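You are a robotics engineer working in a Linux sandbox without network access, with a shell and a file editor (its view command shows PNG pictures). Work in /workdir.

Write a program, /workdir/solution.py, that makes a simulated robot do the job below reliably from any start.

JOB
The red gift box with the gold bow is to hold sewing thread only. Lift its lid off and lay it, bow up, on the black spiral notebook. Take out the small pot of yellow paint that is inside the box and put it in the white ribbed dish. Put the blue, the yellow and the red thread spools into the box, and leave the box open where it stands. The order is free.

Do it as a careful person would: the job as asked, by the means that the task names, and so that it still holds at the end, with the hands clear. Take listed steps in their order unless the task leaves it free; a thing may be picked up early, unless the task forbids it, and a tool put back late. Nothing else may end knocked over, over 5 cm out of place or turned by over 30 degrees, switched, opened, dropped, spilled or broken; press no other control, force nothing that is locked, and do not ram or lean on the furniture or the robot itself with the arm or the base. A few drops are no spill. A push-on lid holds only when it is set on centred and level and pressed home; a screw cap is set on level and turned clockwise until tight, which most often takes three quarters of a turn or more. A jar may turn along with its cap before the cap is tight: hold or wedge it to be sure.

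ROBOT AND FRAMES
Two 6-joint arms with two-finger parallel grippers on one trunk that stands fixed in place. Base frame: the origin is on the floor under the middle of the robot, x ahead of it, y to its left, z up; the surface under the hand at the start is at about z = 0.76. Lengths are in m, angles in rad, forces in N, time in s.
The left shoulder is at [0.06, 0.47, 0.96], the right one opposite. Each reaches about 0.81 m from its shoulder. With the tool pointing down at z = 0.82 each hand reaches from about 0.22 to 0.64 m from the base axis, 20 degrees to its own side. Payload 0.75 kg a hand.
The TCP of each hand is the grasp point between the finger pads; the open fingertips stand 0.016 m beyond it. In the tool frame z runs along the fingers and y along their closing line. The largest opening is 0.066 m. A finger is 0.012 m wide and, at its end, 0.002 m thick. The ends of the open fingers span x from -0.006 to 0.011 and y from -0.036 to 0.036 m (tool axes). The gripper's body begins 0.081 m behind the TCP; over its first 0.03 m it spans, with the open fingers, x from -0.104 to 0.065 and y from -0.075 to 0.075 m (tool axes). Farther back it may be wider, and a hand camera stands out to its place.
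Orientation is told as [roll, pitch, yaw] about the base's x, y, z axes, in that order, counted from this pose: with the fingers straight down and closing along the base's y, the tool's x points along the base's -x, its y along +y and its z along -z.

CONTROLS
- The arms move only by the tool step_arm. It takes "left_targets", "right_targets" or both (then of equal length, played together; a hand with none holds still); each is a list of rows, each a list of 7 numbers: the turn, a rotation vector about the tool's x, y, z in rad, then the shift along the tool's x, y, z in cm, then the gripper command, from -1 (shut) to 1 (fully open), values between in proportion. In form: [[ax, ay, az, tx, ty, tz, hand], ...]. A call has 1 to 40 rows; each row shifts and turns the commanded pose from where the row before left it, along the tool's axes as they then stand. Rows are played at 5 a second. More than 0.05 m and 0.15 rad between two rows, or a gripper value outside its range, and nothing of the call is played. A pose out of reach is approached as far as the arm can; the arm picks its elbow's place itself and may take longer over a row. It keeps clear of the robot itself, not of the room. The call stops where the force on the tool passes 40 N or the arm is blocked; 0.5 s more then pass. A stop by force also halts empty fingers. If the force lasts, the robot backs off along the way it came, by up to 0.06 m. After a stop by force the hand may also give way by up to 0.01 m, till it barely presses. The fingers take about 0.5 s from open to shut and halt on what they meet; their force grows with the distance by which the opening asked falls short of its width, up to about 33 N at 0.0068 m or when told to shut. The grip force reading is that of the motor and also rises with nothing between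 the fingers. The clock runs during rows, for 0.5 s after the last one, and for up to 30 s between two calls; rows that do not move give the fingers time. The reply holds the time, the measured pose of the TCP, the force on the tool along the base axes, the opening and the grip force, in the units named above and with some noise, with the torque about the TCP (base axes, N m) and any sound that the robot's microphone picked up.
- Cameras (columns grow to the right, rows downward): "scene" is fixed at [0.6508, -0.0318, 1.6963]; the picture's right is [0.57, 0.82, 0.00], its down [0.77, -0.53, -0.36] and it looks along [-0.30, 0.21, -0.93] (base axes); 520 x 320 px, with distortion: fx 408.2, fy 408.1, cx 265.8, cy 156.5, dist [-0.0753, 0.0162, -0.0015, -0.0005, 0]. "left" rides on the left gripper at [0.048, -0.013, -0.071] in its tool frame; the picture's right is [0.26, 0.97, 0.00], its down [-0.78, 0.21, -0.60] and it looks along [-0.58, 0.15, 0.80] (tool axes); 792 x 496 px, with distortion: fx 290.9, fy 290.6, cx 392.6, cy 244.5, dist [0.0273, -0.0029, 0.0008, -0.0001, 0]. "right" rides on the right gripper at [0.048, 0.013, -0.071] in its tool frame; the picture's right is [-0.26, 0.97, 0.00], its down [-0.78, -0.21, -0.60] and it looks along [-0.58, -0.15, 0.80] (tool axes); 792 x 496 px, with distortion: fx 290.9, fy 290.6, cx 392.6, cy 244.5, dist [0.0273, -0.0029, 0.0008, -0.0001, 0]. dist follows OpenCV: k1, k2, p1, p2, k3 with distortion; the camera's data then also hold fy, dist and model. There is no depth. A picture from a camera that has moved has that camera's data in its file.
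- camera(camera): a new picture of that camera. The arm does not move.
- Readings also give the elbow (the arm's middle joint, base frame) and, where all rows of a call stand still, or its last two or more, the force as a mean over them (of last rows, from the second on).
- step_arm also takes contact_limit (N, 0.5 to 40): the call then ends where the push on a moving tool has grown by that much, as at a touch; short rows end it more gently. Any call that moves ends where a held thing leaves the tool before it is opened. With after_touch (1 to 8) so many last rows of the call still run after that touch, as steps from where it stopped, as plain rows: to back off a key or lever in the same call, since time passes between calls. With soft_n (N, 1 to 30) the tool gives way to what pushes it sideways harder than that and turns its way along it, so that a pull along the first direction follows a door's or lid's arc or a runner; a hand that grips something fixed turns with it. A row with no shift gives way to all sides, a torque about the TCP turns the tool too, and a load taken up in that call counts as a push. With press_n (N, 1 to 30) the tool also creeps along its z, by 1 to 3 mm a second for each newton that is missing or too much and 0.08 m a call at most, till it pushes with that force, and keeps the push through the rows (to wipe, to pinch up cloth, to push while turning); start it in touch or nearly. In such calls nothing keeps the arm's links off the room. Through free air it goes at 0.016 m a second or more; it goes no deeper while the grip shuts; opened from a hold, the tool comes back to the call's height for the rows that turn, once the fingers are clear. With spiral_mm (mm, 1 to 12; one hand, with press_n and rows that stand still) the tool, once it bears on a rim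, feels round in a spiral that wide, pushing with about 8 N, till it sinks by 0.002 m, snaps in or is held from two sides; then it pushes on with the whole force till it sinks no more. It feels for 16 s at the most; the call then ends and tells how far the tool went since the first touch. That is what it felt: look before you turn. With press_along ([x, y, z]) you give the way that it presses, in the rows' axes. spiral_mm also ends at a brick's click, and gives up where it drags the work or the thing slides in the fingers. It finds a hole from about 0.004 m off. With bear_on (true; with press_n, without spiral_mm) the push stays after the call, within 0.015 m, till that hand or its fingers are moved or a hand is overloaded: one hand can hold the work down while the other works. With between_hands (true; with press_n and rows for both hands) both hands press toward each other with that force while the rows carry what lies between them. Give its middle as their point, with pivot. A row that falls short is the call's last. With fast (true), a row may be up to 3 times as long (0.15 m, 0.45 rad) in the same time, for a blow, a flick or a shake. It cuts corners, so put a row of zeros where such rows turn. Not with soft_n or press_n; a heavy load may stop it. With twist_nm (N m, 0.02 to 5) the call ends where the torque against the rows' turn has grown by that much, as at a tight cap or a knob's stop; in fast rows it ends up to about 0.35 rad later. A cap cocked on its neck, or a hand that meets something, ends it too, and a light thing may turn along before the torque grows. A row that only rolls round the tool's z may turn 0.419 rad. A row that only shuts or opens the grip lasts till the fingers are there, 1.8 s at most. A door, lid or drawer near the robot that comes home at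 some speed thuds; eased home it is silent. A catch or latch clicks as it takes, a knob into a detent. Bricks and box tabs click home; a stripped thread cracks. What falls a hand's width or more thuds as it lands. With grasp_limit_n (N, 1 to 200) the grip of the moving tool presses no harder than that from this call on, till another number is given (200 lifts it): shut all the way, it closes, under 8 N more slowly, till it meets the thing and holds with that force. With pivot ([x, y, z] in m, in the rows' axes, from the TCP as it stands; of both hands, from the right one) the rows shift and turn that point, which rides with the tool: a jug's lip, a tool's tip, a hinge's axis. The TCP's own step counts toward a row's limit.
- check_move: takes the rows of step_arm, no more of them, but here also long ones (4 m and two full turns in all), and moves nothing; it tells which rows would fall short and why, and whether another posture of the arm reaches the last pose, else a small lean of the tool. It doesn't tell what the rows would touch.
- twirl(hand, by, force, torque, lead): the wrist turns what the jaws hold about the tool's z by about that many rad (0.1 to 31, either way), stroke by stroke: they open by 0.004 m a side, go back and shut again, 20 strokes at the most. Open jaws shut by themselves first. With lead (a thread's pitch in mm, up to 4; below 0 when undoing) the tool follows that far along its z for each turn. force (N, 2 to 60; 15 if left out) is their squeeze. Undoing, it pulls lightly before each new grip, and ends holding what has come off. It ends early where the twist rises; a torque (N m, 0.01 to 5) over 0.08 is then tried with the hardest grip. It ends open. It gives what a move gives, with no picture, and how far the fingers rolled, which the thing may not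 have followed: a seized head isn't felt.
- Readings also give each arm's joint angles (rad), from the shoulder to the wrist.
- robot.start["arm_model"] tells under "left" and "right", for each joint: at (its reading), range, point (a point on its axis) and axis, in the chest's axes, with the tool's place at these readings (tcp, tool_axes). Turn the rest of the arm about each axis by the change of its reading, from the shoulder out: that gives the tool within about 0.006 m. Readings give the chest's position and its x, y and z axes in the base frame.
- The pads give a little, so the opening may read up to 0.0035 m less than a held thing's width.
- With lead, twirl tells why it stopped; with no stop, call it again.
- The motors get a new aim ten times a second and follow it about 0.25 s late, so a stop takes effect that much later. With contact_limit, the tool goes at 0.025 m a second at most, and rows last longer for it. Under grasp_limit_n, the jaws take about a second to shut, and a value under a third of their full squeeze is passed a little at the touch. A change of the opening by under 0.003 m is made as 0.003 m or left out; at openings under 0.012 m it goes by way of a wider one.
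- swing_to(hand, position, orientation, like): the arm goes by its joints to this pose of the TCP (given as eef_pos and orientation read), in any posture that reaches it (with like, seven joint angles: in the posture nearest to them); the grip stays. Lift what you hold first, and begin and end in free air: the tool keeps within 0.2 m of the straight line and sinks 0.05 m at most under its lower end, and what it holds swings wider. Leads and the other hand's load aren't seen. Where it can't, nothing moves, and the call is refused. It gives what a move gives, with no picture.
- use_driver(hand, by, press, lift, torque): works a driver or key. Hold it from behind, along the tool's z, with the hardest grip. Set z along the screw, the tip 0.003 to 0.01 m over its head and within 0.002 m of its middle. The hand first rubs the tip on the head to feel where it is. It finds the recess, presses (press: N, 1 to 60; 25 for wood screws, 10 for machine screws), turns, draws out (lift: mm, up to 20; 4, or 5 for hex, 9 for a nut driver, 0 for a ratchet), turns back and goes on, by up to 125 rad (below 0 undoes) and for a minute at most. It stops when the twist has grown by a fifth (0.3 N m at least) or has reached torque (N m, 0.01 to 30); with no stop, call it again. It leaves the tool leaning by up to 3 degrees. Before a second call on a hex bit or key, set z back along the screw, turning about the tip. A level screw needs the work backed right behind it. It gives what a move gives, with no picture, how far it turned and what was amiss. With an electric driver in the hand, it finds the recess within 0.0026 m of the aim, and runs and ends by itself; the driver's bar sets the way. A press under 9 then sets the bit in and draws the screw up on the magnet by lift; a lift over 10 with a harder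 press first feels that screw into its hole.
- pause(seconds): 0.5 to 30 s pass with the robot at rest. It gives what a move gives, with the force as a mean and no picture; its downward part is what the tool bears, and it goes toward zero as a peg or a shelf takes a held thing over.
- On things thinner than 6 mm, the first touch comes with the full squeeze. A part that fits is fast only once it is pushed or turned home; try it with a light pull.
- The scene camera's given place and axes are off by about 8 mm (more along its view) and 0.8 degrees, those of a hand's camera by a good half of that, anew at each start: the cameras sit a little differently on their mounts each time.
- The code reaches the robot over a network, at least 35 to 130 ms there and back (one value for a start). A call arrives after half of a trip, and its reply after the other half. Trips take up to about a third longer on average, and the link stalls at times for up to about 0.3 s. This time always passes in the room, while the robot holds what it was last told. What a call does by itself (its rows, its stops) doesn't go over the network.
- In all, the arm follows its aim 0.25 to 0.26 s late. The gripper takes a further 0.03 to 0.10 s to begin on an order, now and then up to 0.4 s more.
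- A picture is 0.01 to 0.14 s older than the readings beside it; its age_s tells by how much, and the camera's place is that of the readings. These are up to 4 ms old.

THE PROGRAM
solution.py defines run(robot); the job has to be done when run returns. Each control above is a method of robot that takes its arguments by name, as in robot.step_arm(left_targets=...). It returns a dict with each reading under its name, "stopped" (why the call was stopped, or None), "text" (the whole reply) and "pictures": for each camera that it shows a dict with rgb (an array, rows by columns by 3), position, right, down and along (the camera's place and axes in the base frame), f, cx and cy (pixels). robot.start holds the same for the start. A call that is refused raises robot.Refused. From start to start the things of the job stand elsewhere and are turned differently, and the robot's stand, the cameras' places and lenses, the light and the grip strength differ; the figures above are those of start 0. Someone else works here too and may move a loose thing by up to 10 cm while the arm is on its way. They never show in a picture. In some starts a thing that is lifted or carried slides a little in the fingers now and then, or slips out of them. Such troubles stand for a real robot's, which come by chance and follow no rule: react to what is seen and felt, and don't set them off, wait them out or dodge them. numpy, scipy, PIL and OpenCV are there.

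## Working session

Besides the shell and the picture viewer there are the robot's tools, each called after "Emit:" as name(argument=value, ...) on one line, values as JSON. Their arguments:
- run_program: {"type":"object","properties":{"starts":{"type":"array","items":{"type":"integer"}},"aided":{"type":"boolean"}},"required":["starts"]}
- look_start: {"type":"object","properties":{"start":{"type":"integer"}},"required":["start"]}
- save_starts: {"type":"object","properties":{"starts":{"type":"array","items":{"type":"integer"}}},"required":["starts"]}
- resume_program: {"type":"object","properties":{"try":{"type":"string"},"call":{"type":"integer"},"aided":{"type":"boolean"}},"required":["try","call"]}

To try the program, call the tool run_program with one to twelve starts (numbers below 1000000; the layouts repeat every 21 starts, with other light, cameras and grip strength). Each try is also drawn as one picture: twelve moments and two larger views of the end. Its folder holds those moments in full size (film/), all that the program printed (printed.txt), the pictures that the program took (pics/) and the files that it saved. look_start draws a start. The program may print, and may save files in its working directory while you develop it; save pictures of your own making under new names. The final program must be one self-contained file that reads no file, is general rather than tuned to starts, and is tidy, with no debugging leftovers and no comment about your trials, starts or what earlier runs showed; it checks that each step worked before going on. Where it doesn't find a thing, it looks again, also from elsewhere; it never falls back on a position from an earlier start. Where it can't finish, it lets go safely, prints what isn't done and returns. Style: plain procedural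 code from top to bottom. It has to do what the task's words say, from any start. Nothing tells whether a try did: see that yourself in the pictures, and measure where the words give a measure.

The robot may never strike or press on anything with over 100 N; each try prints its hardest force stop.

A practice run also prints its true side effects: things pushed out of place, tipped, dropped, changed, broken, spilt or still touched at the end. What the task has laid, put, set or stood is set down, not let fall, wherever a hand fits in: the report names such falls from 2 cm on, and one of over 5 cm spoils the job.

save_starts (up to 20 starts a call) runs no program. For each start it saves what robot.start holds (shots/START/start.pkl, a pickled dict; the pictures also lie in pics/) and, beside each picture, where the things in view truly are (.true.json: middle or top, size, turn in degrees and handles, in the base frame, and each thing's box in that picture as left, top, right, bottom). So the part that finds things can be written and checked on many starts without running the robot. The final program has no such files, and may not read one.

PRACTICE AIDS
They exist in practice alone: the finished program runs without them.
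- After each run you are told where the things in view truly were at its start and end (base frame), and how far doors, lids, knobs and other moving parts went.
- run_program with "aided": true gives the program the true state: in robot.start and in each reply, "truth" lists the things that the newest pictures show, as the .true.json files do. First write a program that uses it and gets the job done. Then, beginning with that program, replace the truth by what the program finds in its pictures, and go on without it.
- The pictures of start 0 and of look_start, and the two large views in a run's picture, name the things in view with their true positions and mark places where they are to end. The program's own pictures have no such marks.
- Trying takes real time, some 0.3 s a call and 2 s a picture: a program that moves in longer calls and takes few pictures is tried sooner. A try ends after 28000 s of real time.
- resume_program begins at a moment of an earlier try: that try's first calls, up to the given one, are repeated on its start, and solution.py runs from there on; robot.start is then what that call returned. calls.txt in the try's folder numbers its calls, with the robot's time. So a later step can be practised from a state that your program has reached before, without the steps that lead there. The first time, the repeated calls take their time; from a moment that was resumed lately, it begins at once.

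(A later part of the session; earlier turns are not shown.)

Emit:
run_program(starts=[111377,35885,143723,217536,36262,128883,68861,744798,163241,933415,417595], aided=false)

```text
start 111377: the program ran to its end; ended at 610 s after 402 calls; force stops 0; side effects: none; picture: runs/039_start111377/film.png
truly, at the start (base frame, m): box lid middle [0.5, 0.1, 0.857], turned -90.0 degrees; sketchbook middle [0.5, 0.29, 0.766], turned -90.0 degrees; bead dish top [0.55, -0.04, 0.768], turned -90.0 degrees; thread spool middle [0.358, -0.129, 0.781], turned 71.0 degrees; thread spool middle [0.436, -0.166, 0.781], turned -121.0 degrees; thread spool middle [0.289, 0.0, 0.781], turned -96.0 degrees; spare gift box middle [0.5, 0.1, 0.808], turned -90.0 degrees; moss bag middle [0.339, -0.25, 0.77]; bead dish middle [0.55, -0.04, 0.783], turned -90.0 degrees; display base middle [0.55, -0.135, 0.766], turned -90.0 degrees; silicone finger cap middle [0.548, 0.408, 0.767], turned 161.0 degrees
truly, at the end (base frame, m): box lid middle [0.502, 0.29, 0.799], turned 0.0 degrees; sketchbook middle [0.5, 0.29, 0.766], turned -90.0 degrees; yellow paint pot middle [0.551, -0.04, 0.789], turned -106.0 degrees; bead dish top [0.55, -0.04, 0.768], turned -90.0 degrees; thread spool middle [0.499, 0.098, 0.785], turned 107.0 degrees; spare box top [0.5, 0.1, 0.764], turned -90.0 degrees; thread spool middle [0.532, 0.1, 0.785], turned -61.0 degrees; thread spool middle [0.502, 0.132, 0.785], turned -121.0 degrees; moss bag middle [0.339, -0.25, 0.77]; silicone finger cap middle [0.548, 0.408, 0.767], turned 161.0 degrees; silicone finger cap middle [0.6, 0.423, 0.767], turned -137.0 degrees; paint rag middle [0.608, -0.367, 0.761], its own corners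 [[0.498, -0.274, 0.761], [0.513, -0.471, 0.761], [0.711, -0.457, 0.761], [0.696, -0.26, 0.761]], 100% lying open
truly, parts that move: doll head turns from 0 (shut) to 90 (open) degrees: 0 at the start, 0 to 0 on the way, 0 at the end; doll right arm turns from 0 (shut) to 60 (open) degrees: -0 at the start, -0 to -0 on the way, -0 at the end; glue gun trigger turns from 0 (shut) to 17 (open) degrees: -0 at the start, -0 to -0 on the way, -0 at the end; glue gun switch slides from 0 (shut) to 8 (open) mm: 8 at the start, 8 to 8 on the way, 8 at the end; glue gun stand turns from 70 (shut) to 0 (open) degrees: 0 at the start, 0 to 0 on the way, 0 at the end

start 35885: the program ran to its end; ended at 526 s after 323 calls; force stops 0; side effects: none; picture: runs/039_start35885/film.png
truly, at the start (base frame, m): box lid middle [0.5, 0.1, 0.857], turned -90.0 degrees; sketchbook middle [0.44, 0.277, 0.766], turned -79.0 degrees; bead dish top [0.631, 0.066, 0.768], turned 103.0 degrees; thread spool middle [0.326, 0.018, 0.781], turned -120.0 degrees; thread spool middle [0.44, -0.039, 0.781], turned 48.0 degrees; thread spool middle [0.329, 0.078, 0.781], turned 86.0 degrees; spare gift box middle [0.5, 0.1, 0.808], turned -90.0 degrees; moss bag middle [0.339, -0.25, 0.77]; silicone finger cap middle [0.548, 0.407, 0.767], turned 161.0 degrees; silicone finger cap middle [0.6, 0.423, 0.767], turned -137.0 degrees; display base middle [0.55, -0.135, 0.766], turned -90.0 degrees; bead dish middle [0.631, 0.066, 0.783], turned 103.0 degrees
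truly, at the end (base frame, m): box lid middle [0.439, 0.273, 0.799], turned 11.0 degrees; sketchbook middle [0.44, 0.277, 0.766], turned -79.0 degrees; yellow paint pot middle [0.626, 0.068, 0.789], turned -37.0 degrees; bead dish top [0.631, 0.066, 0.768], turned 103.0 degrees; thread spool middle [0.494, 0.103, 0.785], turned -150.0 degrees; spare box top [0.495, 0.102, 0.764], turned -92.0 degrees; thread spool middle [0.536, 0.116, 0.785], turned 112.0 degrees; thread spool middle [0.492, 0.061, 0.785], turned 49.0 degrees; moss bag middle [0.339, -0.25, 0.77]; silicone finger cap middle [0.548, 0.407, 0.767], turned 161.0 degrees; silicone finger cap middle [0.6, 0.423, 0.767], turned -137.0 degrees; spare gift box middle [0.495, 0.102, 0.808], turned -92.0 degrees; paint rag middle [0.608, -0.367, 0.761], its own corners [[0.498, -0.274, 0.761], [0.513, -0.471, 0.761], [0.711, -0.457, 0.761], [0.696, -0.26, 0.761]], 100% lying open
truly, parts that move: doll head turns from 0 (shut) to 90 (open) degrees: 0 at the start, 0 to 0 on the way, 0 at the end; glue gun trigger turns from 0 (shut) to 17 (open) degrees: -0 at the start, -0 to -0 on the way, -0 at the end; glue gun switch slides from 0 (shut) to 8 (open) mm: 8 at the start, 8 to 8 on the way, 8 at the end; doll right arm turns from 0 (shut) to 60 (open) degrees: -0 at the start, -0 to -0 on the way, -0 at the end

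start 143723: the program ran to its end; ended at 636 s after 410 calls; force stops 0; side effects: none; picture: runs/039_start143723/film.png
truly, at the start (base frame, m): box lid middle [0.5, 0.1, 0.857], turned -90.0 degrees; sketchbook middle [0.417, 0.348, 0.766], turned -174.0 degrees; bead dish top [0.561, -0.024, 0.768], turned -177.0 degrees; thread spool middle [0.427, -0.181, 0.781], turned 119.0 degrees; thread spool middle [0.419, -0.121, 0.781], turned 66.0 degrees; thread spool middle [0.286, 0.084, 0.781], turned -6.0 degrees; moss bag middle [0.339, -0.25, 0.77]; display base middle [0.55, -0.135, 0.766], turned -90.0 degrees; bead dish middle [0.561, -0.024, 0.783], turned -177.0 degrees; spare gift box middle [0.5, 0.1, 0.808], turned -90.0 degrees
truly, at the end (base frame, m): box lid middle [0.417, 0.356, 0.799], turned 4.0 degrees; sketchbook middle [0.417, 0.348, 0.766], turned -175.0 degrees; yellow paint pot middle [0.563, -0.025, 0.789], turned -121.0 degrees; bead dish top [0.561, -0.024, 0.768], turned -177.0 degrees; thread spool middle [0.503, 0.111, 0.785], turned 58.0 degrees; spare box top [0.502, 0.101, 0.764], turned -91.0 degrees; thread spool middle [0.502, 0.069, 0.785], turned 35.0 degrees; thread spool middle [0.542, 0.098, 0.785], turned 53.0 degrees; moss bag middle [0.339, -0.25, 0.77]; silicone finger cap middle [0.548, 0.408, 0.767], turned 161.0 degrees; silicone finger cap middle [0.6, 0.423, 0.767], turned -137.0 degrees; paint rag middle [0.608, -0.367, 0.761], its own corners [[0.498, -0.274, 0.761], [0.513, -0.471, 0.761], [0.711, -0.457, 0.761], [0.696, -0.26, 0.761]], 100% lying open
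truly, parts that move: doll head turns from 0 (shut) to 90 (open) degrees: 0 at the start, 0 to 0 on the way, 0 at the end; doll right arm turns from 0 (shut) to 60 (open) degrees: -0 at the start, -0 to -0 on the way, -0 at the end; glue gun trigger turns from 0 (shut) to 17 (open) degrees: -0 at the start, -0 to -0 on the way, -0 at the end; glue gun switch slides from 0 (shut) to 8 (open) mm: 8 at the start, 8 to 8 on the way, 8 at the end; loaded glue stick slides from 0 (shut) to 110 (open) mm: 0 at the start, 0 to 0 on the way, 0 at the end; glue gun stand turns from 70 (shut) to 0 (open) degrees: 0 at the start, 0 to 0 on the way, 0 at the end; doll right leg turns from 0 (shut) to 80 (open) degrees: 0 at the start, 0 to 0 on the way, 0 at the end

start 217536: the program ran to its end; ended at 644 s after 408 calls; force stops 0; side effects: none; picture: runs/039_start217536/film.png
truly, at the start (base frame, m): box lid middle [0.5, 0.1, 0.857], turned -90.0 degrees; sketchbook middle [0.5, 0.29, 0.766], turned -90.0 degrees; bead dish top [0.55, -0.04, 0.768], turned -90.0 degrees; thread spool middle [0.467, -0.019, 0.781], turned 23.0 degrees; thread spool middle [0.344, -0.072, 0.781], turned -114.0 degrees; thread spool middle [0.359, -0.134, 0.781], turned -16.0 degrees; moss bag middle [0.339, -0.25, 0.77]; bead dish middle [0.55, -0.04, 0.783], turned -90.0 degrees; spare gift box middle [0.5, 0.1, 0.808], turned -90.0 degrees; display base middle [0.55, -0.135, 0.766], turned -90.0 degrees
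truly, at the end (base frame, m): box lid middle [0.5, 0.291, 0.799], turned 0.0 degrees; sketchbook middle [0.5, 0.29, 0.766], turned -90.0 degrees; yellow paint pot middle [0.549, -0.04, 0.789], turned -126.0 degrees; bead dish top [0.55, -0.04, 0.768], turned -90.0 degrees; thread spool middle [0.499, 0.106, 0.785], turned -23.0 degrees; spare box top [0.5, 0.1, 0.764], turned -90.0 degrees; thread spool middle [0.499, 0.065, 0.785], turned -138.0 degrees; thread spool middle [0.538, 0.099, 0.785], turned 45.0 degrees; moss bag middle [0.339, -0.25, 0.77]; silicone finger cap middle [0.548, 0.408, 0.767], turned 161.0 degrees; silicone finger cap middle [0.6, 0.423, 0.767], turned -137.0 degrees; paint rag middle [0.608, -0.367, 0.761], its own corners [[0.498, -0.274, 0.761], [0.513, -0.471, 0.761], [0.711, -0.457, 0.761], [0.696, -0.26, 0.761]], 100% lying open
truly, parts that move: doll head turns from 0 (shut) to 90 (open) degrees: 0 at the start, 0 to 0 on the way, 0 at the end; glue gun trigger turns from 0 (shut) to 17 (open) degrees: -0 at the start, -0 to -0 on the way, -0 at the end; glue gun switch slides from 0 (shut) to 8 (open) mm: 8 at the start, 8 to 8 on the way, 8 at the end; glue gun stand turns from 70 (shut) to 0 (open) degrees: 0 at the start, 0 to 0 on the way, 0 at the end; doll left arm turns from 0 (shut) to 60 (open) degrees: -0 at the start, -0 to -0 on the way, -0 at the end

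start 36262: the program ran to its end; ended at 506 s after 320 calls; force stops 0; side effects: none; picture: runs/039_start36262/film.png
truly, at the start (base frame, m): box lid middle [0.5, 0.1, 0.857], turned -90.0 degrees; sketchbook middle [0.437, 0.276, 0.766], turned -98.0 degrees; bead dish top [0.55, -0.04, 0.768], turned -90.0 degrees; thread spool middle [0.325, -0.062, 0.781], turned 20.0 degrees; thread spool middle [0.414, -0.036, 0.781], turned 23.0 degrees; thread spool middle [0.308, -0.012, 0.781], turned 94.0 degrees; moss bag middle [0.339, -0.25, 0.77]; spare gift box middle [0.5, 0.1, 0.808], turned -90.0 degrees; bead dish middle [0.55, -0.04, 0.783], turned -90.0 degrees; display base middle [0.55, -0.135, 0.766], turned -90.0 degrees; silicone finger cap middle [0.548, 0.408, 0.767], turned 161.0 degrees; silicone finger cap middle [0.6, 0.423, 0.767], turned -137.0 degrees
truly, at the end (base frame, m): box lid middle [0.436, 0.275, 0.799], turned -8.0 degrees; sketchbook middle [0.437, 0.276, 0.766], turned -98.0 degrees; yellow paint pot middle [0.548, -0.039, 0.789], turned -135.0 degrees; bead dish top [0.55, -0.04, 0.768], turned -90.0 degrees; thread spool middle [0.53, 0.104, 0.785], turned 82.0 degrees; spare box top [0.5, 0.1, 0.764], turned -90.0 degrees; thread spool middle [0.501, 0.056, 0.785], turned 12.0 degrees; thread spool middle [0.492, 0.106, 0.785], turned 159.0 degrees; moss bag middle [0.339, -0.25, 0.77]; silicone finger cap middle [0.548, 0.408, 0.767], turned 161.0 degrees; silicone finger cap middle [0.6, 0.423, 0.767], turned -137.0 degrees; paint rag middle [0.608, -0.367, 0.761], its own corners [[0.498, -0.274, 0.761], [0.513, -0.471, 0.761], [0.711, -0.457, 0.761], [0.696, -0.26, 0.761]], 100% lying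 open
truly, parts that move: doll head turns from 0 (shut) to 90 (open) degrees: 0 at the start, 0 to 0 on the way, 0 at the end; glue gun trigger turns from 0 (shut) to 17 (open) degrees: -0 at the start, -0 to -0 on the way, -0 at the end; glue gun switch slides from 0 (shut) to 8 (open) mm: 8 at the start, 8 to 8 on the way, 8 at the end; glue gun stand turns from 70 (shut) to 0 (open) degrees: 0 at the start, 0 to 0 on the way, 0 at the end

start 128883: the program ran to its end; ended at 510 s after 320 calls; force stops 0; side effects: none; picture: runs/039_start128883/film.png
truly, at the start (base frame, m): box lid middle [0.5, 0.15, 0.857], turned -90.0 degrees; sketchbook middle [0.435, 0.326, 0.766], turned -96.0 degrees; bead dish top [0.55, 0.01, 0.768], turned -90.0 degrees; thread spool middle [0.349, -0.001, 0.781], turned 18.0 degrees; thread spool middle [0.408, -0.003, 0.781], turned 84.0 degrees; thread spool middle [0.394, 0.078, 0.781], turned 20.0 degrees; spare gift box middle [0.5, 0.15, 0.808], turned -90.0 degrees; moss bag middle [0.339, -0.2, 0.77]; bead dish middle [0.55, 0.01, 0.783], turned -90.0 degrees; display base middle [0.55, -0.085, 0.766], turned -90.0 degrees; silicone finger cap middle [0.548, 0.458, 0.767], turned 161.0 degrees
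truly, at the end (base frame, m): box lid middle [0.437, 0.324, 0.799], turned -7.0 degrees; sketchbook middle [0.435, 0.326, 0.766], turned -95.0 degrees; yellow paint pot middle [0.551, 0.012, 0.789], turned -155.0 degrees; bead dish top [0.55, 0.01, 0.768], turned -90.0 degrees; thread spool middle [0.525, 0.152, 0.785], turned 59.0 degrees; spare box top [0.502, 0.15, 0.764], turned -91.0 degrees; thread spool middle [0.505, 0.118, 0.785], turned 47.0 degrees; thread spool middle [0.504, 0.182, 0.785], turned -80.0 degrees; moss bag middle [0.339, -0.2, 0.77]; silicone finger cap middle [0.548, 0.458, 0.767], turned 161.0 degrees; spare gift box middle [0.502, 0.15, 0.808], turned -91.0 degrees; silicone finger cap middle [0.6, 0.473, 0.767], turned -137.0 degrees
truly, parts that move: doll head turns from 0 (shut) to 90 (open) degrees: 0 at the start, 0 to 0 on the way, 0 at the end; glue gun trigger turns from 0 (shut) to 17 (open) degrees: -0 at the start, -0 to -0 on the way, -0 at the end; glue gun switch slides from 0 (shut) to 8 (open) mm: 8 at the start, 8 to 8 on the way, 8 at the end

start 68861: the program ran to its end; ended at 656 s after 413 calls; force stops 0; side effects: none; picture: runs/039_start68861/film.png
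truly, at the start (base frame, m): box lid middle [0.5, 0.1, 0.857], turned -90.0 degrees; sketchbook middle [0.364, 0.314, 0.766], turned -10.0 degrees; bead dish top [0.55, -0.04, 0.768], turned -90.0 degrees; thread spool middle [0.456, -0.065, 0.781], turned -104.0 degrees; thread spool middle [0.427, -0.12, 0.781], turned 80.0 degrees; thread spool middle [0.387, -0.059, 0.781], turned 44.0 degrees; moss bag middle [0.339, -0.25, 0.77]; spare gift box middle [0.5, 0.1, 0.808], turned -90.0 degrees; bead dish middle [0.55, -0.04, 0.783], turned -90.0 degrees; display base middle [0.55, -0.135, 0.766], turned -90.0 degrees; silicone finger cap middle [0.548, 0.408, 0.767], turned 161.0 degrees
truly, at the end (base frame, m): box lid middle [0.362, 0.304, 0.799], turned -11.0 degrees; sketchbook middle [0.364, 0.314, 0.766], turned -10.0 degrees; yellow paint pot middle [0.549, -0.039, 0.789], turned -80.0 degrees; bead dish top [0.55, -0.04, 0.768], turned -90.0 degrees; thread spool middle [0.499, 0.124, 0.785], turned -146.0 degrees; spare box top [0.498, 0.101, 0.764], turned -91.0 degrees; thread spool middle [0.531, 0.102, 0.785], turned 146.0 degrees; thread spool middle [0.505, 0.068, 0.785], turned 3.0 degrees; moss bag middle [0.339, -0.25, 0.77]; silicone finger cap middle [0.548, 0.408, 0.767], turned 161.0 degrees; silicone finger cap middle [0.6, 0.423, 0.767], turned -137.0 degrees; paint rag middle [0.608, -0.367, 0.761], its own corners [[0.498, -0.274, 0.761], [0.513, -0.471, 0.761], [0.711, -0.457, 0.761], [0.696, -0.26, 0.761]], 100% lying open
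truly, parts that move: doll head turns from 0 (shut) to 90 (open) degrees: 0 at the start, 0 to 0 on the way, 0 at the end; glue gun trigger turns from 0 (shut) to 17 (open) degrees: -0 at the start, -0 to -0 on the way, -0 at the end; glue gun switch slides from 0 (shut) to 8 (open) mm: 8 at the start, 8 to 8 on the way, 8 at the end; glue gun stand turns from 70 (shut) to 0 (open) degrees: 0 at the start, 0 to 0 on the way, 0 at the end; loaded glue stick slides from 0 (shut) to 110 (open) mm: 0 at the start, 0 to 0 on the way, 0 at the end

start 744798: the program ran to its end; ended at 564 s after 365 calls; force stops 0; side effects: none; picture: runs/039_start744798/film.png
truly, at the start (base frame, m): box lid middle [0.5, 0.1, 0.857], turned -90.0 degrees; sketchbook middle [0.547, 0.283, 0.766], turned -86.0 degrees; bead dish top [0.55, -0.04, 0.768], turned -90.0 degrees; thread spool middle [0.435, -0.017, 0.781], turned -34.0 degrees; thread spool middle [0.516, -0.24, 0.781], turned 17.0 degrees; thread spool middle [0.376, 0.057, 0.781], turned 67.0 degrees; moss bag middle [0.339, -0.25, 0.77]; spare gift box middle [0.5, 0.1, 0.808], turned -90.0 degrees; bead dish middle [0.55, -0.04, 0.783], turned -90.0 degrees; display base middle [0.55, -0.135, 0.766], turned -90.0 degrees; silicone finger cap middle [0.548, 0.408, 0.767], turned 161.0 degrees; silicone finger cap middle [0.6, 0.423, 0.767], turned -137.0 degrees
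truly, at the end (base frame, m): box lid middle [0.547, 0.284, 0.799], turned 5.0 degrees; sketchbook middle [0.547, 0.283, 0.766], turned -86.0 degrees; yellow paint pot middle [0.55, -0.039, 0.789], turned -125.0 degrees; bead dish top [0.55, -0.04, 0.768], turned -90.0 degrees; thread spool middle [0.542, 0.101, 0.785], turned 51.0 degrees; spare box top [0.501, 0.1, 0.764], turned -90.0 degrees; thread spool middle [0.502, 0.101, 0.785], turned 113.0 degrees; thread spool middle [0.504, 0.06, 0.785], turned 8.0 degrees; moss bag middle [0.339, -0.25, 0.77]; silicone finger cap middle [0.548, 0.408, 0.767], turned 161.0 degrees; silicone finger cap middle [0.6, 0.423, 0.767], turned -137.0 degrees; paint rag middle [0.608, -0.367, 0.761], its own corners [[0.498, -0.274, 0.761], [0.513, -0.471, 0.761], [0.711, -0.457, 0.761], [0.696, -0.26, 0.761]], 100% lying open
truly, parts that move: doll head turns from 0 (shut) to 90 (open) degrees: 0 at the start, 0 to 0 on the way, 0 at the end; glue gun trigger turns from 0 (shut) to 17 (open) degrees: -0 at the start, -0 to -0 on the way, -0 at the end; glue gun switch slides from 0 (shut) to 8 (open) mm: 8 at the start, 8 to 8 on the way, 8 at the end; glue gun stand turns from 70 (shut) to 0 (open) degrees: 0 at the start, 0 to 0 on the way, 0 at the end; doll right arm turns from 0 (shut) to 60 (open) degrees: -0 at the start, -0 to -0 on the way, -0 at the end

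start 163241: the program ran to its end; ended at 598 s after 363 calls; force stops 0; side effects: none; picture: runs/039_start163241/film.png
truly, at the start (base frame, m): box lid middle [0.5, 0.1, 0.857], turned -90.0 degrees; sketchbook middle [0.508, 0.271, 0.766], turned 89.0 degrees; bead dish top [0.528, -0.025, 0.768], turned 90.0 degrees; thread spool middle [0.383, -0.052, 0.781], turned -65.0 degrees; thread spool middle [0.483, -0.214, 0.781], turned 178.0 degrees; thread spool middle [0.403, 0.039, 0.781], turned -103.0 degrees; spare gift box middle [0.5, 0.1, 0.808], turned -90.0 degrees; moss bag middle [0.339, -0.25, 0.77]; bead dish middle [0.528, -0.025, 0.783], turned 90.0 degrees; display base middle [0.55, -0.135, 0.766], turned -90.0 degrees
truly, at the end (base frame, m): box lid middle [0.51, 0.272, 0.799], turned -2.0 degrees; sketchbook middle [0.508, 0.271, 0.766], turned 89.0 degrees; yellow paint pot middle [0.53, -0.025, 0.789], turned -121.0 degrees; bead dish top [0.528, -0.025, 0.768], turned 90.0 degrees; thread spool middle [0.542, 0.102, 0.785], turned -16.0 degrees; spare box top [0.501, 0.101, 0.764], turned -91.0 degrees; thread spool middle [0.484, 0.101, 0.785], turned -92.0 degrees; thread spool middle [0.501, 0.069, 0.785], turned 161.0 degrees; moss bag middle [0.339, -0.25, 0.77]; silicone finger cap middle [0.548, 0.407, 0.767], turned 161.0 degrees; silicone finger cap middle [0.6, 0.423, 0.767], turned -137.0 degrees
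truly, parts that move: doll head turns from 0 (shut) to 90 (open) degrees: 0 at the start, 0 to 0 on the way, 0 at the end; glue gun trigger turns from 0 (shut) to 17 (open) degrees: -0 at the start, -0 to -0 on the way, -0 at the end; doll right arm turns from 0 (shut) to 60 (open) degrees: -0 at the start, -0 to -0 on the way, -0 at the end; glue gun switch slides from 0 (shut) to 8 (open) mm: 8 at the start, 8 to 8 on the way, 8 at the end; glue gun stand turns from 70 (shut) to 0 (open) degrees: 0 at the start, 0 to 0 on the way, 0 at the end

start 933415: the program ran to its end; ended at 578 s after 364 calls; force stops 0; side effects: none; picture: runs/039_start933415/film.png
truly, at the start (base frame, m): box lid middle [0.5, 0.15, 0.857], turned -90.0 degrees; sketchbook middle [0.5, 0.34, 0.766], turned -90.0 degrees; bead dish top [0.55, 0.01, 0.768], turned -90.0 degrees; thread spool middle [0.326, 0.048, 0.781], turned -7.0 degrees; thread spool middle [0.34, -0.093, 0.781], turned 137.0 degrees; thread spool middle [0.449, -0.064, 0.781], turned 178.0 degrees; spare gift box middle [0.5, 0.15, 0.808], turned -90.0 degrees; silicone finger cap middle [0.548, 0.457, 0.767], turned 161.0 degrees; moss bag middle [0.339, -0.2, 0.77]; silicone finger cap middle [0.6, 0.473, 0.767], turned -137.0 degrees; display base middle [0.55, -0.085, 0.766], turned -90.0 degrees; bead dish middle [0.55, 0.01, 0.783], turned -90.0 degrees; silicone finger cap middle [0.63, 0.551, 0.767], turned -161.0 degrees; yarn end middle [0.712, 0.49, 0.761], its own corners [[0.702, 0.508, 0.761], [0.716, 0.469, 0.761], [0.72, 0.47, 0.761], [0.713, 0.497, 0.761]], 100% lying open; yarn hair strip middle [0.753, 0.386, 0.761], its own corners [[0.742, 0.442, 0.761], [0.72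, 0.357, 0.761], [0.785, 0.36, 0.761], [0.79, 0.417, 0.761]], 100% lying open
truly, at the end (base frame, m): box lid middle [0.502, 0.342, 0.799], turned -2.0 degrees; sketchbook middle [0.5, 0.34, 0.766], turned -90.0 degrees; yellow paint pot middle [0.547, 0.008, 0.789], turned -145.0 degrees; bead dish top [0.55, 0.01, 0.768], turned -90.0 degrees; thread spool middle [0.515, 0.148, 0.785], turned 46.0 degrees; spare box top [0.5, 0.151, 0.764], turned -91.0 degrees; thread spool middle [0.511, 0.112, 0.785], turned 115.0 degrees; thread spool middle [0.477, 0.146, 0.785], turned -106.0 degrees; moss bag middle [0.339, -0.2, 0.77]; silicone finger cap middle [0.548, 0.457, 0.767], turned 161.0 degrees; spare gift box middle [0.5, 0.151, 0.808], turned -91.0 degrees; silicone finger cap middle [0.6, 0.473, 0.767], turned -137.0 degrees
truly, parts that move: doll head turns from 0 (shut) to 90 (open) degrees: 0 at the start, 0 to 0 on the way, 0 at the end; glue gun trigger turns from 0 (shut) to 17 (open) degrees: -0 at the start, -0 to -0 on the way, -0 at the end; glue gun stand turns from 70 (shut) to 0 (open) degrees: 0 at the start, 0 to 0 on the way, 0 at the end

start 417595: the program ran to its end; ended at 570 s after 364 calls; force stops 0; side effects: none; picture: runs/039_start417595/film.png
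truly, at the start (base frame, m): box lid middle [0.5, 0.1, 0.857], turned -90.0 degrees; sketchbook middle [0.5, 0.29, 0.766], turned -90.0 degrees; bead dish top [0.55, -0.04, 0.768], turned -90.0 degrees; thread spool middle [0.342, -0.03, 0.781], turned 169.0 degrees; thread spool middle [0.428, -0.156, 0.781], turned -81.0 degrees; thread spool middle [0.359, 0.042, 0.781], turned 172.0 degrees; spare gift box middle [0.5, 0.1, 0.808], turned -90.0 degrees; moss bag middle [0.339, -0.25, 0.77]; bead dish middle [0.55, -0.04, 0.783], turned -90.0 degrees; display base middle [0.55, -0.135, 0.766], turned -90.0 degrees; silicone finger cap middle [0.548, 0.408, 0.767], turned 161.0 degrees
truly, at the end (base frame, m): box lid middle [0.501, 0.296, 0.799], turned -2.0 degrees; sketchbook middle [0.5, 0.29, 0.766], turned -90.0 degrees; yellow paint pot middle [0.552, -0.041, 0.789], turned -133.0 degrees; bead dish top [0.55, -0.04, 0.768], turned -90.0 degrees; thread spool middle [0.515, 0.1, 0.785], turned -133.0 degrees; spare box top [0.499, 0.101, 0.764], turned -91.0 degrees; thread spool middle [0.474, 0.1, 0.785], turned -7.0 degrees; thread spool middle [0.507, 0.133, 0.785], turned 110.0 degrees; moss bag middle [0.339, -0.25, 0.77]; silicone finger cap middle [0.548, 0.408, 0.767], turned 161.0 degrees; silicone finger cap middle [0.6, 0.423, 0.767], turned -137.0 degrees
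truly, parts that move: doll head turns from 0 (shut) to 90 (open) degrees: 0 at the start, 0 to 0 on the way, 0 at the end; glue gun trigger turns from 0 (shut) to 17 (open) degrees: -0 at the start, -0 to -0 on the way, -0 at the end; glue gun switch slides from 0 (shut) to 8 (open) mm: 8 at the start, 8 to 8 on the way, 8 at the end; glue gun stand turns from 70 (shut) to 0 (open) degrees: 0 at the start, 0 to 0 on the way, 0 at the end
```

```bash
cd /workdir && md5sum solution.py keep/solution_039_final.py && wc -l solution.py && ls runs | tail -15
```

```text
fafbd198b575ee4b8ae40383e8f81568  solution.py
fafbd198b575ee4b8ae40383e8f81568  keep/solution_039_final.py
1270 solution.py
038_start212
038_start214
038_start229
038_start663368
039_start111377
039_start128883
039_start143723
039_start163241
039_start217536
039_start35885
039_start36262
039_start417595
039_start68861
039_start744798
039_start933415
```

Emit:
run_program(starts=[658443,95758,563893,985176,676129,494456,45927,837107,679743,186925])

```text
start 658443: the program ran to its end; ended at 645 s after 410 calls; force stops 0; side effects: none; picture: runs/040_start658443/film.png
truly, at the start (base frame, m): box lid middle [0.5, 0.1, 0.857], turned -90.0 degrees; sketchbook middle [0.375, 0.326, 0.766], turned 106.0 degrees; bead dish top [0.55, -0.04, 0.768], turned -90.0 degrees; thread spool middle [0.405, -0.158, 0.781], turned 149.0 degrees; thread spool middle [0.309, -0.082, 0.781], turned -148.0 degrees; thread spool middle [0.467, -0.109, 0.781], turned 141.0 degrees; spare gift box middle [0.5, 0.1, 0.808], turned -90.0 degrees; moss bag middle [0.339, -0.25, 0.77]; bead dish middle [0.55, -0.04, 0.783], turned -90.0 degrees; display base middle [0.55, -0.135, 0.766],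 turned -90.0 degrees; silicone finger cap middle [0.548, 0.407, 0.767], turned 161.0 degrees
truly, at the end (base frame, m): box lid middle [0.373, 0.328, 0.799], turned 16.0 degrees; sketchbook middle [0.375, 0.326, 0.766], turned 106.0 degrees; yellow paint pot middle [0.552, -0.04, 0.789], turned -119.0 degrees; bead dish top [0.55, -0.04, 0.768], turned -90.0 degrees; thread spool middle [0.501, 0.126, 0.785], turned 143.0 degrees; spare box top [0.502, 0.102, 0.764], turned -91.0 degrees; thread spool middle [0.542, 0.103, 0.785], turned -84.0 degrees; thread spool middle [0.502, 0.07, 0.785], turned 124.0 degrees; moss bag middle [0.339, -0.25, 0.77]; silicone finger cap middle [0.548, 0.407, 0.767], turned 161.0 degrees; silicone finger cap middle [0.6, 0.423, 0.767], turned -137.0 degrees; paint rag middle [0.608, -0.367, 0.761], its own corners [[0.498, -0.274, 0.761], [0.513, -0.471, 0.761], [0.711, -0.457, 0.761], [0.696, -0.26, 0.761]], 100% lying open
truly, parts that move: doll head turns from 0 (shut) to 90 (open) degrees: 0 at the start, 0 to 0 on the way, 0 at the end; glue gun trigger turns from 0 (shut) to 17 (open) degrees: -0 at the start, -0 to -0 on the way, -0 at the end; loaded glue stick slides from 0 (shut) to 110 (open) mm: 0 at the start, 0 to 0 on the way, 0 at the end; glue gun stand turns from 70 (shut) to 0 (open) degrees: 0 at the start, 0 to 0 on the way, 0 at the end; doll right arm turns from 0 (shut) to 60 (open) degrees: -0 at the start, -0 to -0 on the way, -0 at the end

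start 95758: the program ran to its end; ended at 509 s after 315 calls; force stops 0; side effects: none; picture: runs/040_start95758/film.png
truly, at the start (base frame, m): box lid middle [0.5, 0.1, 0.857], turned -90.0 degrees; sketchbook middle [0.473, 0.282, 0.766], turned -88.0 degrees; bead dish top [0.42, -0.053, 0.768], turned -86.0 degrees; thread spool middle [0.393, 0.089, 0.781], turned -80.0 degrees; thread spool middle [0.342, -0.168, 0.781], turned 86.0 degrees; thread spool middle [0.292, 0.045, 0.781], turned -60.0 degrees; bead dish middle [0.42, -0.053, 0.783], turned -86.0 degrees; spare gift box middle [0.5, 0.1, 0.808], turned -90.0 degrees; moss bag middle [0.339, -0.25, 0.77]; silicone finger cap middle [0.548, 0.408, 0.767], turned 161.0 degrees; display base middle [0.55, -0.135, 0.766], turned -90.0 degrees; silicone finger cap middle [0.6, 0.423, 0.767], turned -137.0 degrees
truly, at the end (base frame, m): box lid middle [0.471, 0.287, 0.799], turned 1.0 degrees; sketchbook middle [0.473, 0.282, 0.766], turned -88.0 degrees; yellow paint pot middle [0.418, -0.053, 0.789], turned -146.0 degrees; bead dish top [0.42, -0.053, 0.768], turned -86.0 degrees; thread spool middle [0.53, 0.108, 0.785], turned -80.0 degrees; spare box top [0.499, 0.1, 0.764], turned -90.0 degrees; thread spool middle [0.491, 0.102, 0.785], turned 164.0 degrees; thread spool middle [0.499, 0.067, 0.785], turned -90.0 degrees; moss bag middle [0.339, -0.25, 0.77]; silicone finger cap middle [0.548, 0.408, 0.767], turned 161.0 degrees; silicone finger cap middle [0.6, 0.423, 0.767], turned -137.0 degrees; yellow paint pot lid middle [0.418, -0.053, 0.809], turned -146.0 degrees; paint rag middle [0.608, -0.367, 0.761], its own corners [[0.498, -0.274, 0.761],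 [0.513, -0.471, 0.761], [0.711, -0.457, 0.761], [0.696, -0.26, 0.761]], 100% lying open
truly, parts that move: doll head turns from 0 (shut) to 90 (open) degrees: 0 at the start, 0 to 0 on the way, 0 at the end; glue gun trigger turns from 0 (shut) to 17 (open) degrees: -0 at the start, -0 to -0 on the way, -0 at the end; glue gun stand turns from 70 (shut) to 0 (open) degrees: 0 at the start, 0 to 0 on the way, 0 at the end; doll right arm turns from 0 (shut) to 60 (open) degrees: -0 at the start, -0 to -0 on the way, -0 at the end

start 563893: the program ran to its end; ended at 643 s after 409 calls; force stops 0; side effects: none; picture: runs/040_start563893/film.png
truly, at the start (base frame, m): box lid middle [0.55, 0.15, 0.857], turned -90.0 degrees; sketchbook middle [0.421, 0.377, 0.766], turned -113.0 degrees; bead dish top [0.6, 0.01, 0.768], turned -90.0 degrees; thread spool middle [0.45, -0.084, 0.781], turned 9.0 degrees; thread spool middle [0.504, -0.118, 0.781], turned 70.0 degrees; thread spool middle [0.321, -0.045, 0.781], turned -13.0 degrees; moss bag middle [0.389, -0.2, 0.77]; spare gift box middle [0.55, 0.15, 0.808], turned -90.0 degrees; bead dish middle [0.6, 0.01, 0.783], turned -90.0 degrees; display base middle [0.6, -0.085, 0.766], turned -90.0 degrees
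truly, at the end (base frame, m): box lid middle [0.423, 0.378, 0.799], turned -29.0 degrees; sketchbook middle [0.421, 0.377, 0.766], turned -113.0 degrees; yellow paint pot middle [0.601, 0.007, 0.789], turned -109.0 degrees; bead dish top [0.6, 0.01, 0.768], turned -90.0 degrees; thread spool middle [0.553, 0.151, 0.785], turned 118.0 degrees; spare box top [0.552, 0.15, 0.764], turned -91.0 degrees; thread spool middle [0.52, 0.144, 0.785], turned 149.0 degrees; thread spool middle [0.592, 0.156, 0.785], turned 45.0 degrees; moss bag middle [0.389, -0.2, 0.77]; silicone finger cap middle [0.598, 0.458, 0.767], turned 161.0 degrees
truly, parts that move: glue gun trigger turns from 0 (shut) to 17 (open) degrees: -0 at the start, -0 to -0 on the way, -0 at the end; doll head turns from 0 (shut) to 90 (open) degrees: 0 at the start, 0 to 0 on the way, 0 at the end; doll right arm turns from 0 (shut) to 60 (open) degrees: -0 at the start, -0 to -0 on the way, -0 at the end; loaded glue stick slides from 0 (shut) to 110 (open) mm: 0 at the start, 0 to 0 on the way, 0 at the end; glue gun switch slides from 0 (shut) to 8 (open) mm: 8 at the start, 8 to 8 on the way, 8 at the end

start 985176: the program ran to its end; ended at 641 s after 406 calls; force stops 1, the hardest at 40 N; side effects: none; picture: runs/040_start985176/film.png
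truly, at the start (base frame, m): box lid middle [0.55, 0.1, 0.857], turned -90.0 degrees; sketchbook middle [0.451, 0.364, 0.766], turned -167.0 degrees; bead dish top [0.6, -0.04, 0.768], turned -90.0 degrees; thread spool middle [0.505, -0.007, 0.781], turned -119.0 degrees; thread spool middle [0.479, -0.118, 0.781], turned 120.0 degrees; thread spool middle [0.394, 0.062, 0.781], turned 89.0 degrees; moss bag middle [0.389, -0.25, 0.77]; spare gift box middle [0.55, 0.1, 0.808], turned -90.0 degrees
truly, at the end (base frame, m): box lid middle [0.445, 0.356, 0.799], turned 9.0 degrees; sketchbook middle [0.451, 0.364, 0.766], turned -167.0 degrees; yellow paint pot middle [0.6, -0.041, 0.789], turned 178.0 degrees; bead dish top [0.6, -0.04, 0.768], turned -90.0 degrees; thread spool middle [0.534, 0.102, 0.785], turned -56.0 degrees; spare box top [0.552, 0.099, 0.764], turned -93.0 degrees; thread spool middle [0.567, 0.108, 0.785], turned -147.0 degrees; thread spool middle [0.538, 0.07, 0.785], turned 42.0 degrees; moss bag middle [0.389, -0.25, 0.77]; silicone finger cap middle [0.598, 0.408, 0.767], turned 161.0 degrees
truly, parts that move: glue gun trigger turns from 0 (shut) to 17 (open) degrees: -0 at the start, -0 to -0 on the way, -0 at the end; glue gun switch slides from 0 (shut) to 8 (open) mm: 8 at the start, 8 to 8 on the way, 8 at the end; glue gun stand turns from 70 (shut) to 0 (open) degrees: 0 at the start, 0 to 0 on the way, 0 at the end; loaded glue stick slides from 0 (shut) to 110 (open) mm: 0 at the start, 0 to 0 on the way, 0 at the end; doll head turns from 0 (shut) to 90 (open) degrees: 0 at the start, 0 to 0 on the way, 0 at the end

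start 676129: the program ran to its end; ended at 625 s after 407 calls; force stops 0; side effects: none; picture: runs/040_start676129/film.png
truly, at the start (base frame, m): box lid middle [0.5, 0.1, 0.857], turned -90.0 degrees; sketchbook middle [0.453, 0.265, 0.766], turned -95.0 degrees; bead dish top [0.55, -0.04, 0.768], turned -90.0 degrees; thread spool middle [0.349, -0.136, 0.781], turned -161.0 degrees; thread spool middle [0.485, -0.226, 0.781], turned -137.0 degrees; thread spool middle [0.301, 0.089, 0.781], turned 179.0 degrees; moss bag middle [0.339, -0.25, 0.77]; spare gift box middle [0.5, 0.1, 0.808], turned -90.0 degrees; bead dish middle [0.55, -0.04, 0.783], turned -90.0 degrees; display base middle [0.55, -0.135, 0.766], turned -90.0 degrees; glue gun cord middle [0.604, 0.823, 0.766]
truly, at the end (base frame, m): box lid middle [0.454, 0.27, 0.799], turned -8.0 degrees; sketchbook middle [0.453, 0.265, 0.766], turned -95.0 degrees; yellow paint pot middle [0.55, -0.038, 0.789], turned -119.0 degrees; bead dish top [0.55, -0.04, 0.768], turned -90.0 degrees; thread spool middle [0.499, 0.125, 0.785], turned 158.0 degrees; spare box top [0.5, 0.101, 0.764], turned -91.0 degrees; thread spool middle [0.532, 0.102, 0.785], turned -48.0 degrees; thread spool middle [0.47, 0.103, 0.785], turned -127.0 degrees; moss bag middle [0.339, -0.25, 0.77]; silicone finger cap middle [0.548, 0.407, 0.767], turned 161.0 degrees; silicone finger cap middle [0.6, 0.423, 0.767], turned -137.0 degrees; paint rag middle [0.608, -0.367, 0.761], its own corners [[0.498, -0.274, 0.761], [0.513, -0.471, 0.761], [0.711, -0.457, 0.761], [0.696, -0.26, 0.761]], 100% lying open
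truly, parts that move: doll head turns from 0 (shut) to 90 (open) degrees: 0 at the start, 0 to 0 on the way, 0 at the end; glue gun trigger turns from 0 (shut) to 17 (open) degrees: -0 at the start, -0 to -0 on the way, -0 at the end; glue gun switch slides from 0 (shut) to 8 (open) mm: 8 at the start, 8 to 8 on the way, 8 at the end; glue gun stand turns from 70 (shut) to 0 (open) degrees: 0 at the start, 0 to 0 on the way, 0 at the end

start 494456: the program ran to its end; ended at 512 s after 322 calls; force stops 0; side effects: none; picture: runs/040_start494456/film.png
truly, at the start (base frame, m): box lid middle [0.5, 0.1, 0.857], turned -90.0 degrees; sketchbook middle [0.393, 0.323, 0.766], turned -102.0 degrees; bead dish top [0.55, -0.04, 0.768], turned -90.0 degrees; thread spool middle [0.333, 0.007, 0.781], turned 55.0 degrees; thread spool middle [0.374, -0.092, 0.781], turned -115.0 degrees; thread spool middle [0.25, -0.035, 0.781], turned 32.0 degrees; moss bag middle [0.339, -0.25, 0.77]; spare gift box middle [0.5, 0.1, 0.808], turned -90.0 degrees; bead dish middle [0.55, -0.04, 0.783], turned -90.0 degrees; display base middle [0.55, -0.135, 0.766], turned -90.0 degrees
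truly, at the end (base frame, m): box lid middle [0.396, 0.329, 0.799], turned -12.0 degrees; sketchbook middle [0.393, 0.323, 0.766], turned -102.0 degrees; yellow paint pot middle [0.55, -0.038, 0.789], turned -111.0 degrees; bead dish top [0.55, -0.04, 0.768], turned -90.0 degrees; thread spool middle [0.497, 0.116, 0.785], turned 24.0 degrees; spare box top [0.501, 0.1, 0.764], turned -90.0 degrees; thread spool middle [0.54, 0.098, 0.785], turned -56.0 degrees; thread spool middle [0.5, 0.069, 0.785], turned 9.0 degrees; moss bag middle [0.339, -0.25, 0.77]; silicone finger cap middle [0.548, 0.408, 0.767], turned 161.0 degrees; silicone finger cap middle [0.6, 0.423, 0.767], turned -137.0 degrees; paint rag middle [0.608, -0.367, 0.761], its own corners [[0.498, -0.274, 0.761], [0.513, -0.471, 0.761], [0.711, -0.457, 0.761], [0.696, -0.26, 0.761]], 100% lying open
truly, parts that move: doll head turns from 0 (shut) to 90 (open) degrees: 0 at the start, 0 to 0 on the way, 0 at the end; glue gun trigger turns from 0 (shut) to 17 (open) degrees: -0 at the start, -0 to -0 on the way, -0 at the end; glue gun stand turns from 70 (shut) to 0 (open) degrees: 0 at the start, 0 to 0 on the way, 0 at the end; loaded glue stick slides from 0 (shut) to 110 (open) mm: 0 at the start, 0 to 0 on the way, 0 at the end; doll right arm turns from 0 (shut) to 60 (open) degrees: -0 at the start, -0 to -0 on the way, -0 at the end

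start 45927: the program ran to its end; ended at 590 s after 369 calls; force stops 0; side effects: none; picture: runs/040_start45927/film.png
truly, at the start (base frame, m): box lid middle [0.5, 0.1, 0.857], turned -90.0 degrees; sketchbook middle [0.5, 0.29, 0.766], turned -90.0 degrees; bead dish top [0.55, -0.04, 0.768], turned -90.0 degrees; thread spool middle [0.403, -0.119, 0.781], turned 126.0 degrees; thread spool middle [0.412, -0.024, 0.781], turned 156.0 degrees; thread spool middle [0.381, 0.127, 0.781], turned -35.0 degrees; moss bag middle [0.339, -0.25, 0.77]; spare gift box middle [0.5, 0.1, 0.808], turned -90.0 degrees; bead dish middle [0.55, -0.04, 0.783], turned -90.0 degrees; display base middle [0.55, -0.135, 0.766], turned -90.0 degrees
truly, at the end (base frame, m): box lid middle [0.5, 0.29, 0.799], turned -1.0 degrees; sketchbook middle [0.5, 0.29, 0.766], turned -90.0 degrees; yellow paint pot middle [0.551, -0.043, 0.789], turned -125.0 degrees; bead dish top [0.55, -0.04, 0.768], turned -90.0 degrees; thread spool middle [0.501, 0.117, 0.785], turned 85.0 degrees; spare box top [0.5, 0.1, 0.764], turned -91.0 degrees; thread spool middle [0.544, 0.09, 0.785], turned -114.0 degrees; thread spool middle [0.469, 0.102, 0.785], turned -31.0 degrees; moss bag middle [0.339, -0.25, 0.77]; silicone finger cap middle [0.548, 0.408, 0.767], turned 161.0 degrees; silicone finger cap middle [0.6, 0.423, 0.767], turned -137.0 degrees; paint rag middle [0.608, -0.367, 0.761], its own corners [[0.498, -0.274, 0.761], [0.513, -0.471, 0.761], [0.711, -0.457, 0.761], [0.696, -0.26, 0.761]], 100% lying open
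truly, parts that move: doll head turns from 0 (shut) to 90 (open) degrees: 0 at the start, 0 to 0 on the way, 0 at the end; glue gun trigger turns from 0 (shut) to 17 (open) degrees: -0 at the start, -0 to -0 on the way, -0 at the end; glue gun switch slides from 0 (shut) to 8 (open) mm: 8 at the start, 8 to 8 on the way, 8 at the end; loaded glue stick slides from 0 (shut) to 110 (open) mm: 0 at the start, 0 to 0 on the way, 0 at the end; glue gun stand turns from 70 (shut) to 0 (open) degrees: 0 at the start, 0 to 0 on the way, 0 at the end

start 837107: the program ran to its end; ended at 494 s after 323 calls; force stops 0; side effects: none; picture: runs/040_start837107/film.png
truly, at the start (base frame, m): box lid middle [0.5, 0.1, 0.857], turned -90.0 degrees; sketchbook middle [0.365, 0.274, 0.766], turned 90.0 degrees; bead dish top [0.55, -0.04, 0.768], turned -90.0 degrees; thread spool middle [0.424, -0.069, 0.781], turned 79.0 degrees; thread spool middle [0.328, -0.124, 0.781], turned 29.0 degrees; thread spool middle [0.294, 0.044, 0.781], turned 129.0 degrees; spare gift box middle [0.5, 0.1, 0.808], turned -90.0 degrees; moss bag middle [0.339, -0.25, 0.77]; bead dish middle [0.55, -0.04, 0.783], turned -90.0 degrees; display base middle [0.55, -0.135, 0.766], turned -90.0 degrees; silicone finger cap middle [0.548, 0.407, 0.767], turned 161.0 degrees; silicone finger cap middle [0.6, 0.423, 0.767], turned -137.0 degrees
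truly, at the end (base frame, m): box lid middle [0.364, 0.271, 0.799], turned -1.0 degrees; sketchbook middle [0.365, 0.274, 0.766], turned 90.0 degrees; yellow paint pot middle [0.548, -0.041, 0.789], turned -126.0 degrees; bead dish top [0.55, -0.04, 0.768], turned -90.0 degrees; thread spool middle [0.54, 0.098, 0.785], turned 138.0 degrees; spare box top [0.498, 0.1, 0.764], turned -91.0 degrees; thread spool middle [0.497, 0.059, 0.785], turned 4.0 degrees; thread spool middle [0.488, 0.107, 0.785], turned -172.0 degrees; moss bag middle [0.339, -0.25, 0.77]; silicone finger cap middle [0.548, 0.407, 0.767], turned 161.0 degrees; silicone finger cap middle [0.6, 0.423, 0.767], turned -137.0 degrees; paint rag middle [0.608, -0.367, 0.761], its own corners [[0.498, -0.274, 0.761], [0.513, -0.471, 0.761], [0.711, -0.457, 0.761], [0.696, -0.26, 0.761]], 100% lying open
truly, parts that move: doll head turns from 0 (shut) to 90 (open) degrees: 0 at the start, 0 to 0 on the way, 0 at the end; glue gun trigger turns from 0 (shut) to 17 (open) degrees: -0 at the start, -0 to -0 on the way, -0 at the end; glue gun switch slides from 0 (shut) to 8 (open) mm: 8 at the start, 8 to 8 on the way, 8 at the end; loaded glue stick slides from 0 (shut) to 110 (open) mm: 0 at the start, 0 to 0 on the way, 0 at the end

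start 679743: the program ran to its end; ended at 584 s after 362 calls; force stops 0; side effects: none; picture: runs/040_start679743/film.png
truly, at the start (base frame, m): box lid middle [0.5, 0.1, 0.857], turned -90.0 degrees; sketchbook middle [0.384, 0.35, 0.766], turned 153.0 degrees; bead dish top [0.55, -0.04, 0.768], turned -90.0 degrees; thread spool middle [0.325, -0.05, 0.781], turned -141.0 degrees; thread spool middle [0.398, -0.112, 0.781], turned 77.0 degrees; thread spool middle [0.348, 0.027, 0.781], turned 75.0 degrees; moss bag middle [0.339, -0.25, 0.77]; spare gift box middle [0.5, 0.1, 0.808], turned -90.0 degrees; bead dish middle [0.55, -0.04, 0.783], turned -90.0 degrees; display base middle [0.55, -0.135, 0.766], turned -90.0 degrees
truly, at the end (base frame, m): box lid middle [0.382, 0.345, 0.799], turned -29.0 degrees; sketchbook middle [0.384, 0.35, 0.766], turned 153.0 degrees; yellow paint pot middle [0.553, -0.04, 0.789], turned -132.0 degrees; bead dish top [0.55, -0.04, 0.768], turned -90.0 degrees; thread spool middle [0.511, 0.101, 0.785], turned -83.0 degrees; spare box top [0.502, 0.1, 0.764], turned -92.0 degrees; thread spool middle [0.48, 0.102, 0.785], turned 155.0 degrees; thread spool middle [0.503, 0.133, 0.785], turned 27.0 degrees; moss bag middle [0.339, -0.25, 0.77]; silicone finger cap middle [0.548, 0.407, 0.767], turned 161.0 degrees; silicone finger cap middle [0.6, 0.423, 0.767], turned -137.0 degrees
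truly, parts that move: doll head turns from 0 (shut) to 90 (open) degrees: 0 at the start, 0 to 0 on the way, 0 at the end; glue gun trigger turns from 0 (shut) to 17 (open) degrees: -0 at the start, -0 to -0 on the way, -0 at the end; glue gun switch slides from 0 (shut) to 8 (open) mm: 8 at the start, 8 to 8 on the way, 8 at the end; loaded glue stick slides from 0 (shut) to 110 (open) mm: 0 at the start, 0 to 0 on the way, 0 at the end; glue gun stand turns from 70 (shut) to 0 (open) degrees: 0 at the start, 0 to 0 on the way, 0 at the end

start 186925: the program ran to its end; ended at 565 s after 365 calls; force stops 0; side effects: none; picture: runs/040_start186925/film.png
truly, at the start (base frame, m): box lid middle [0.5, 0.1, 0.857], turned -90.0 degrees; sketchbook middle [0.381, 0.264, 0.766], turned -90.0 degrees; bead dish top [0.55, -0.04, 0.768], turned -90.0 degrees; thread spool middle [0.372, 0.055, 0.781], turned -142.0 degrees; thread spool middle [0.363, -0.151, 0.781], turned 92.0 degrees; thread spool middle [0.342, -0.008, 0.781], turned 91.0 degrees; spare gift box middle [0.5, 0.1, 0.808], turned -90.0 degrees; moss bag middle [0.339, -0.25, 0.77]; bead dish middle [0.55, -0.04, 0.783], turned -90.0 degrees; display base middle [0.55, -0.135, 0.766], turned -90.0 degrees; silicone finger cap middle [0.548, 0.407, 0.767], turned 161.0 degrees
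truly, at the end (base frame, m): box lid middle [0.382, 0.264, 0.799], turned -1.0 degrees; sketchbook middle [0.381, 0.264, 0.766], turned -90.0 degrees; yellow paint pot middle [0.551, -0.04, 0.789], turned -132.0 degrees; bead dish top [0.55, -0.04, 0.768], turned -90.0 degrees; thread spool middle [0.49, 0.101, 0.785], turned -128.0 degrees; spare box top [0.5, 0.099, 0.764], turned -92.0 degrees; thread spool middle [0.523, 0.1, 0.785], turned 165.0 degrees; thread spool middle [0.5, 0.131, 0.785], turned 60.0 degrees; moss bag middle [0.339, -0.25, 0.77]; silicone finger cap middle [0.548, 0.407, 0.767], turned 161.0 degrees; silicone finger cap middle [0.6, 0.423, 0.767], turned -137.0 degrees
truly, parts that move: doll head turns from 0 (shut) to 90 (open) degrees: 0 at the start, 0 to 0 on the way, 0 at the end; glue gun trigger turns from 0 (shut) to 17 (open) degrees: -0 at the start, -0 to -0 on the way, -0 at the end; glue gun switch slides from 0 (shut) to 8 (open) mm: 8 at the start, 8 to 8 on the way, 8 at the end; glue gun stand turns from 70 (shut) to 0 (open) degrees: 0 at the start, 0 to 0 on the way, 0 at the end
```

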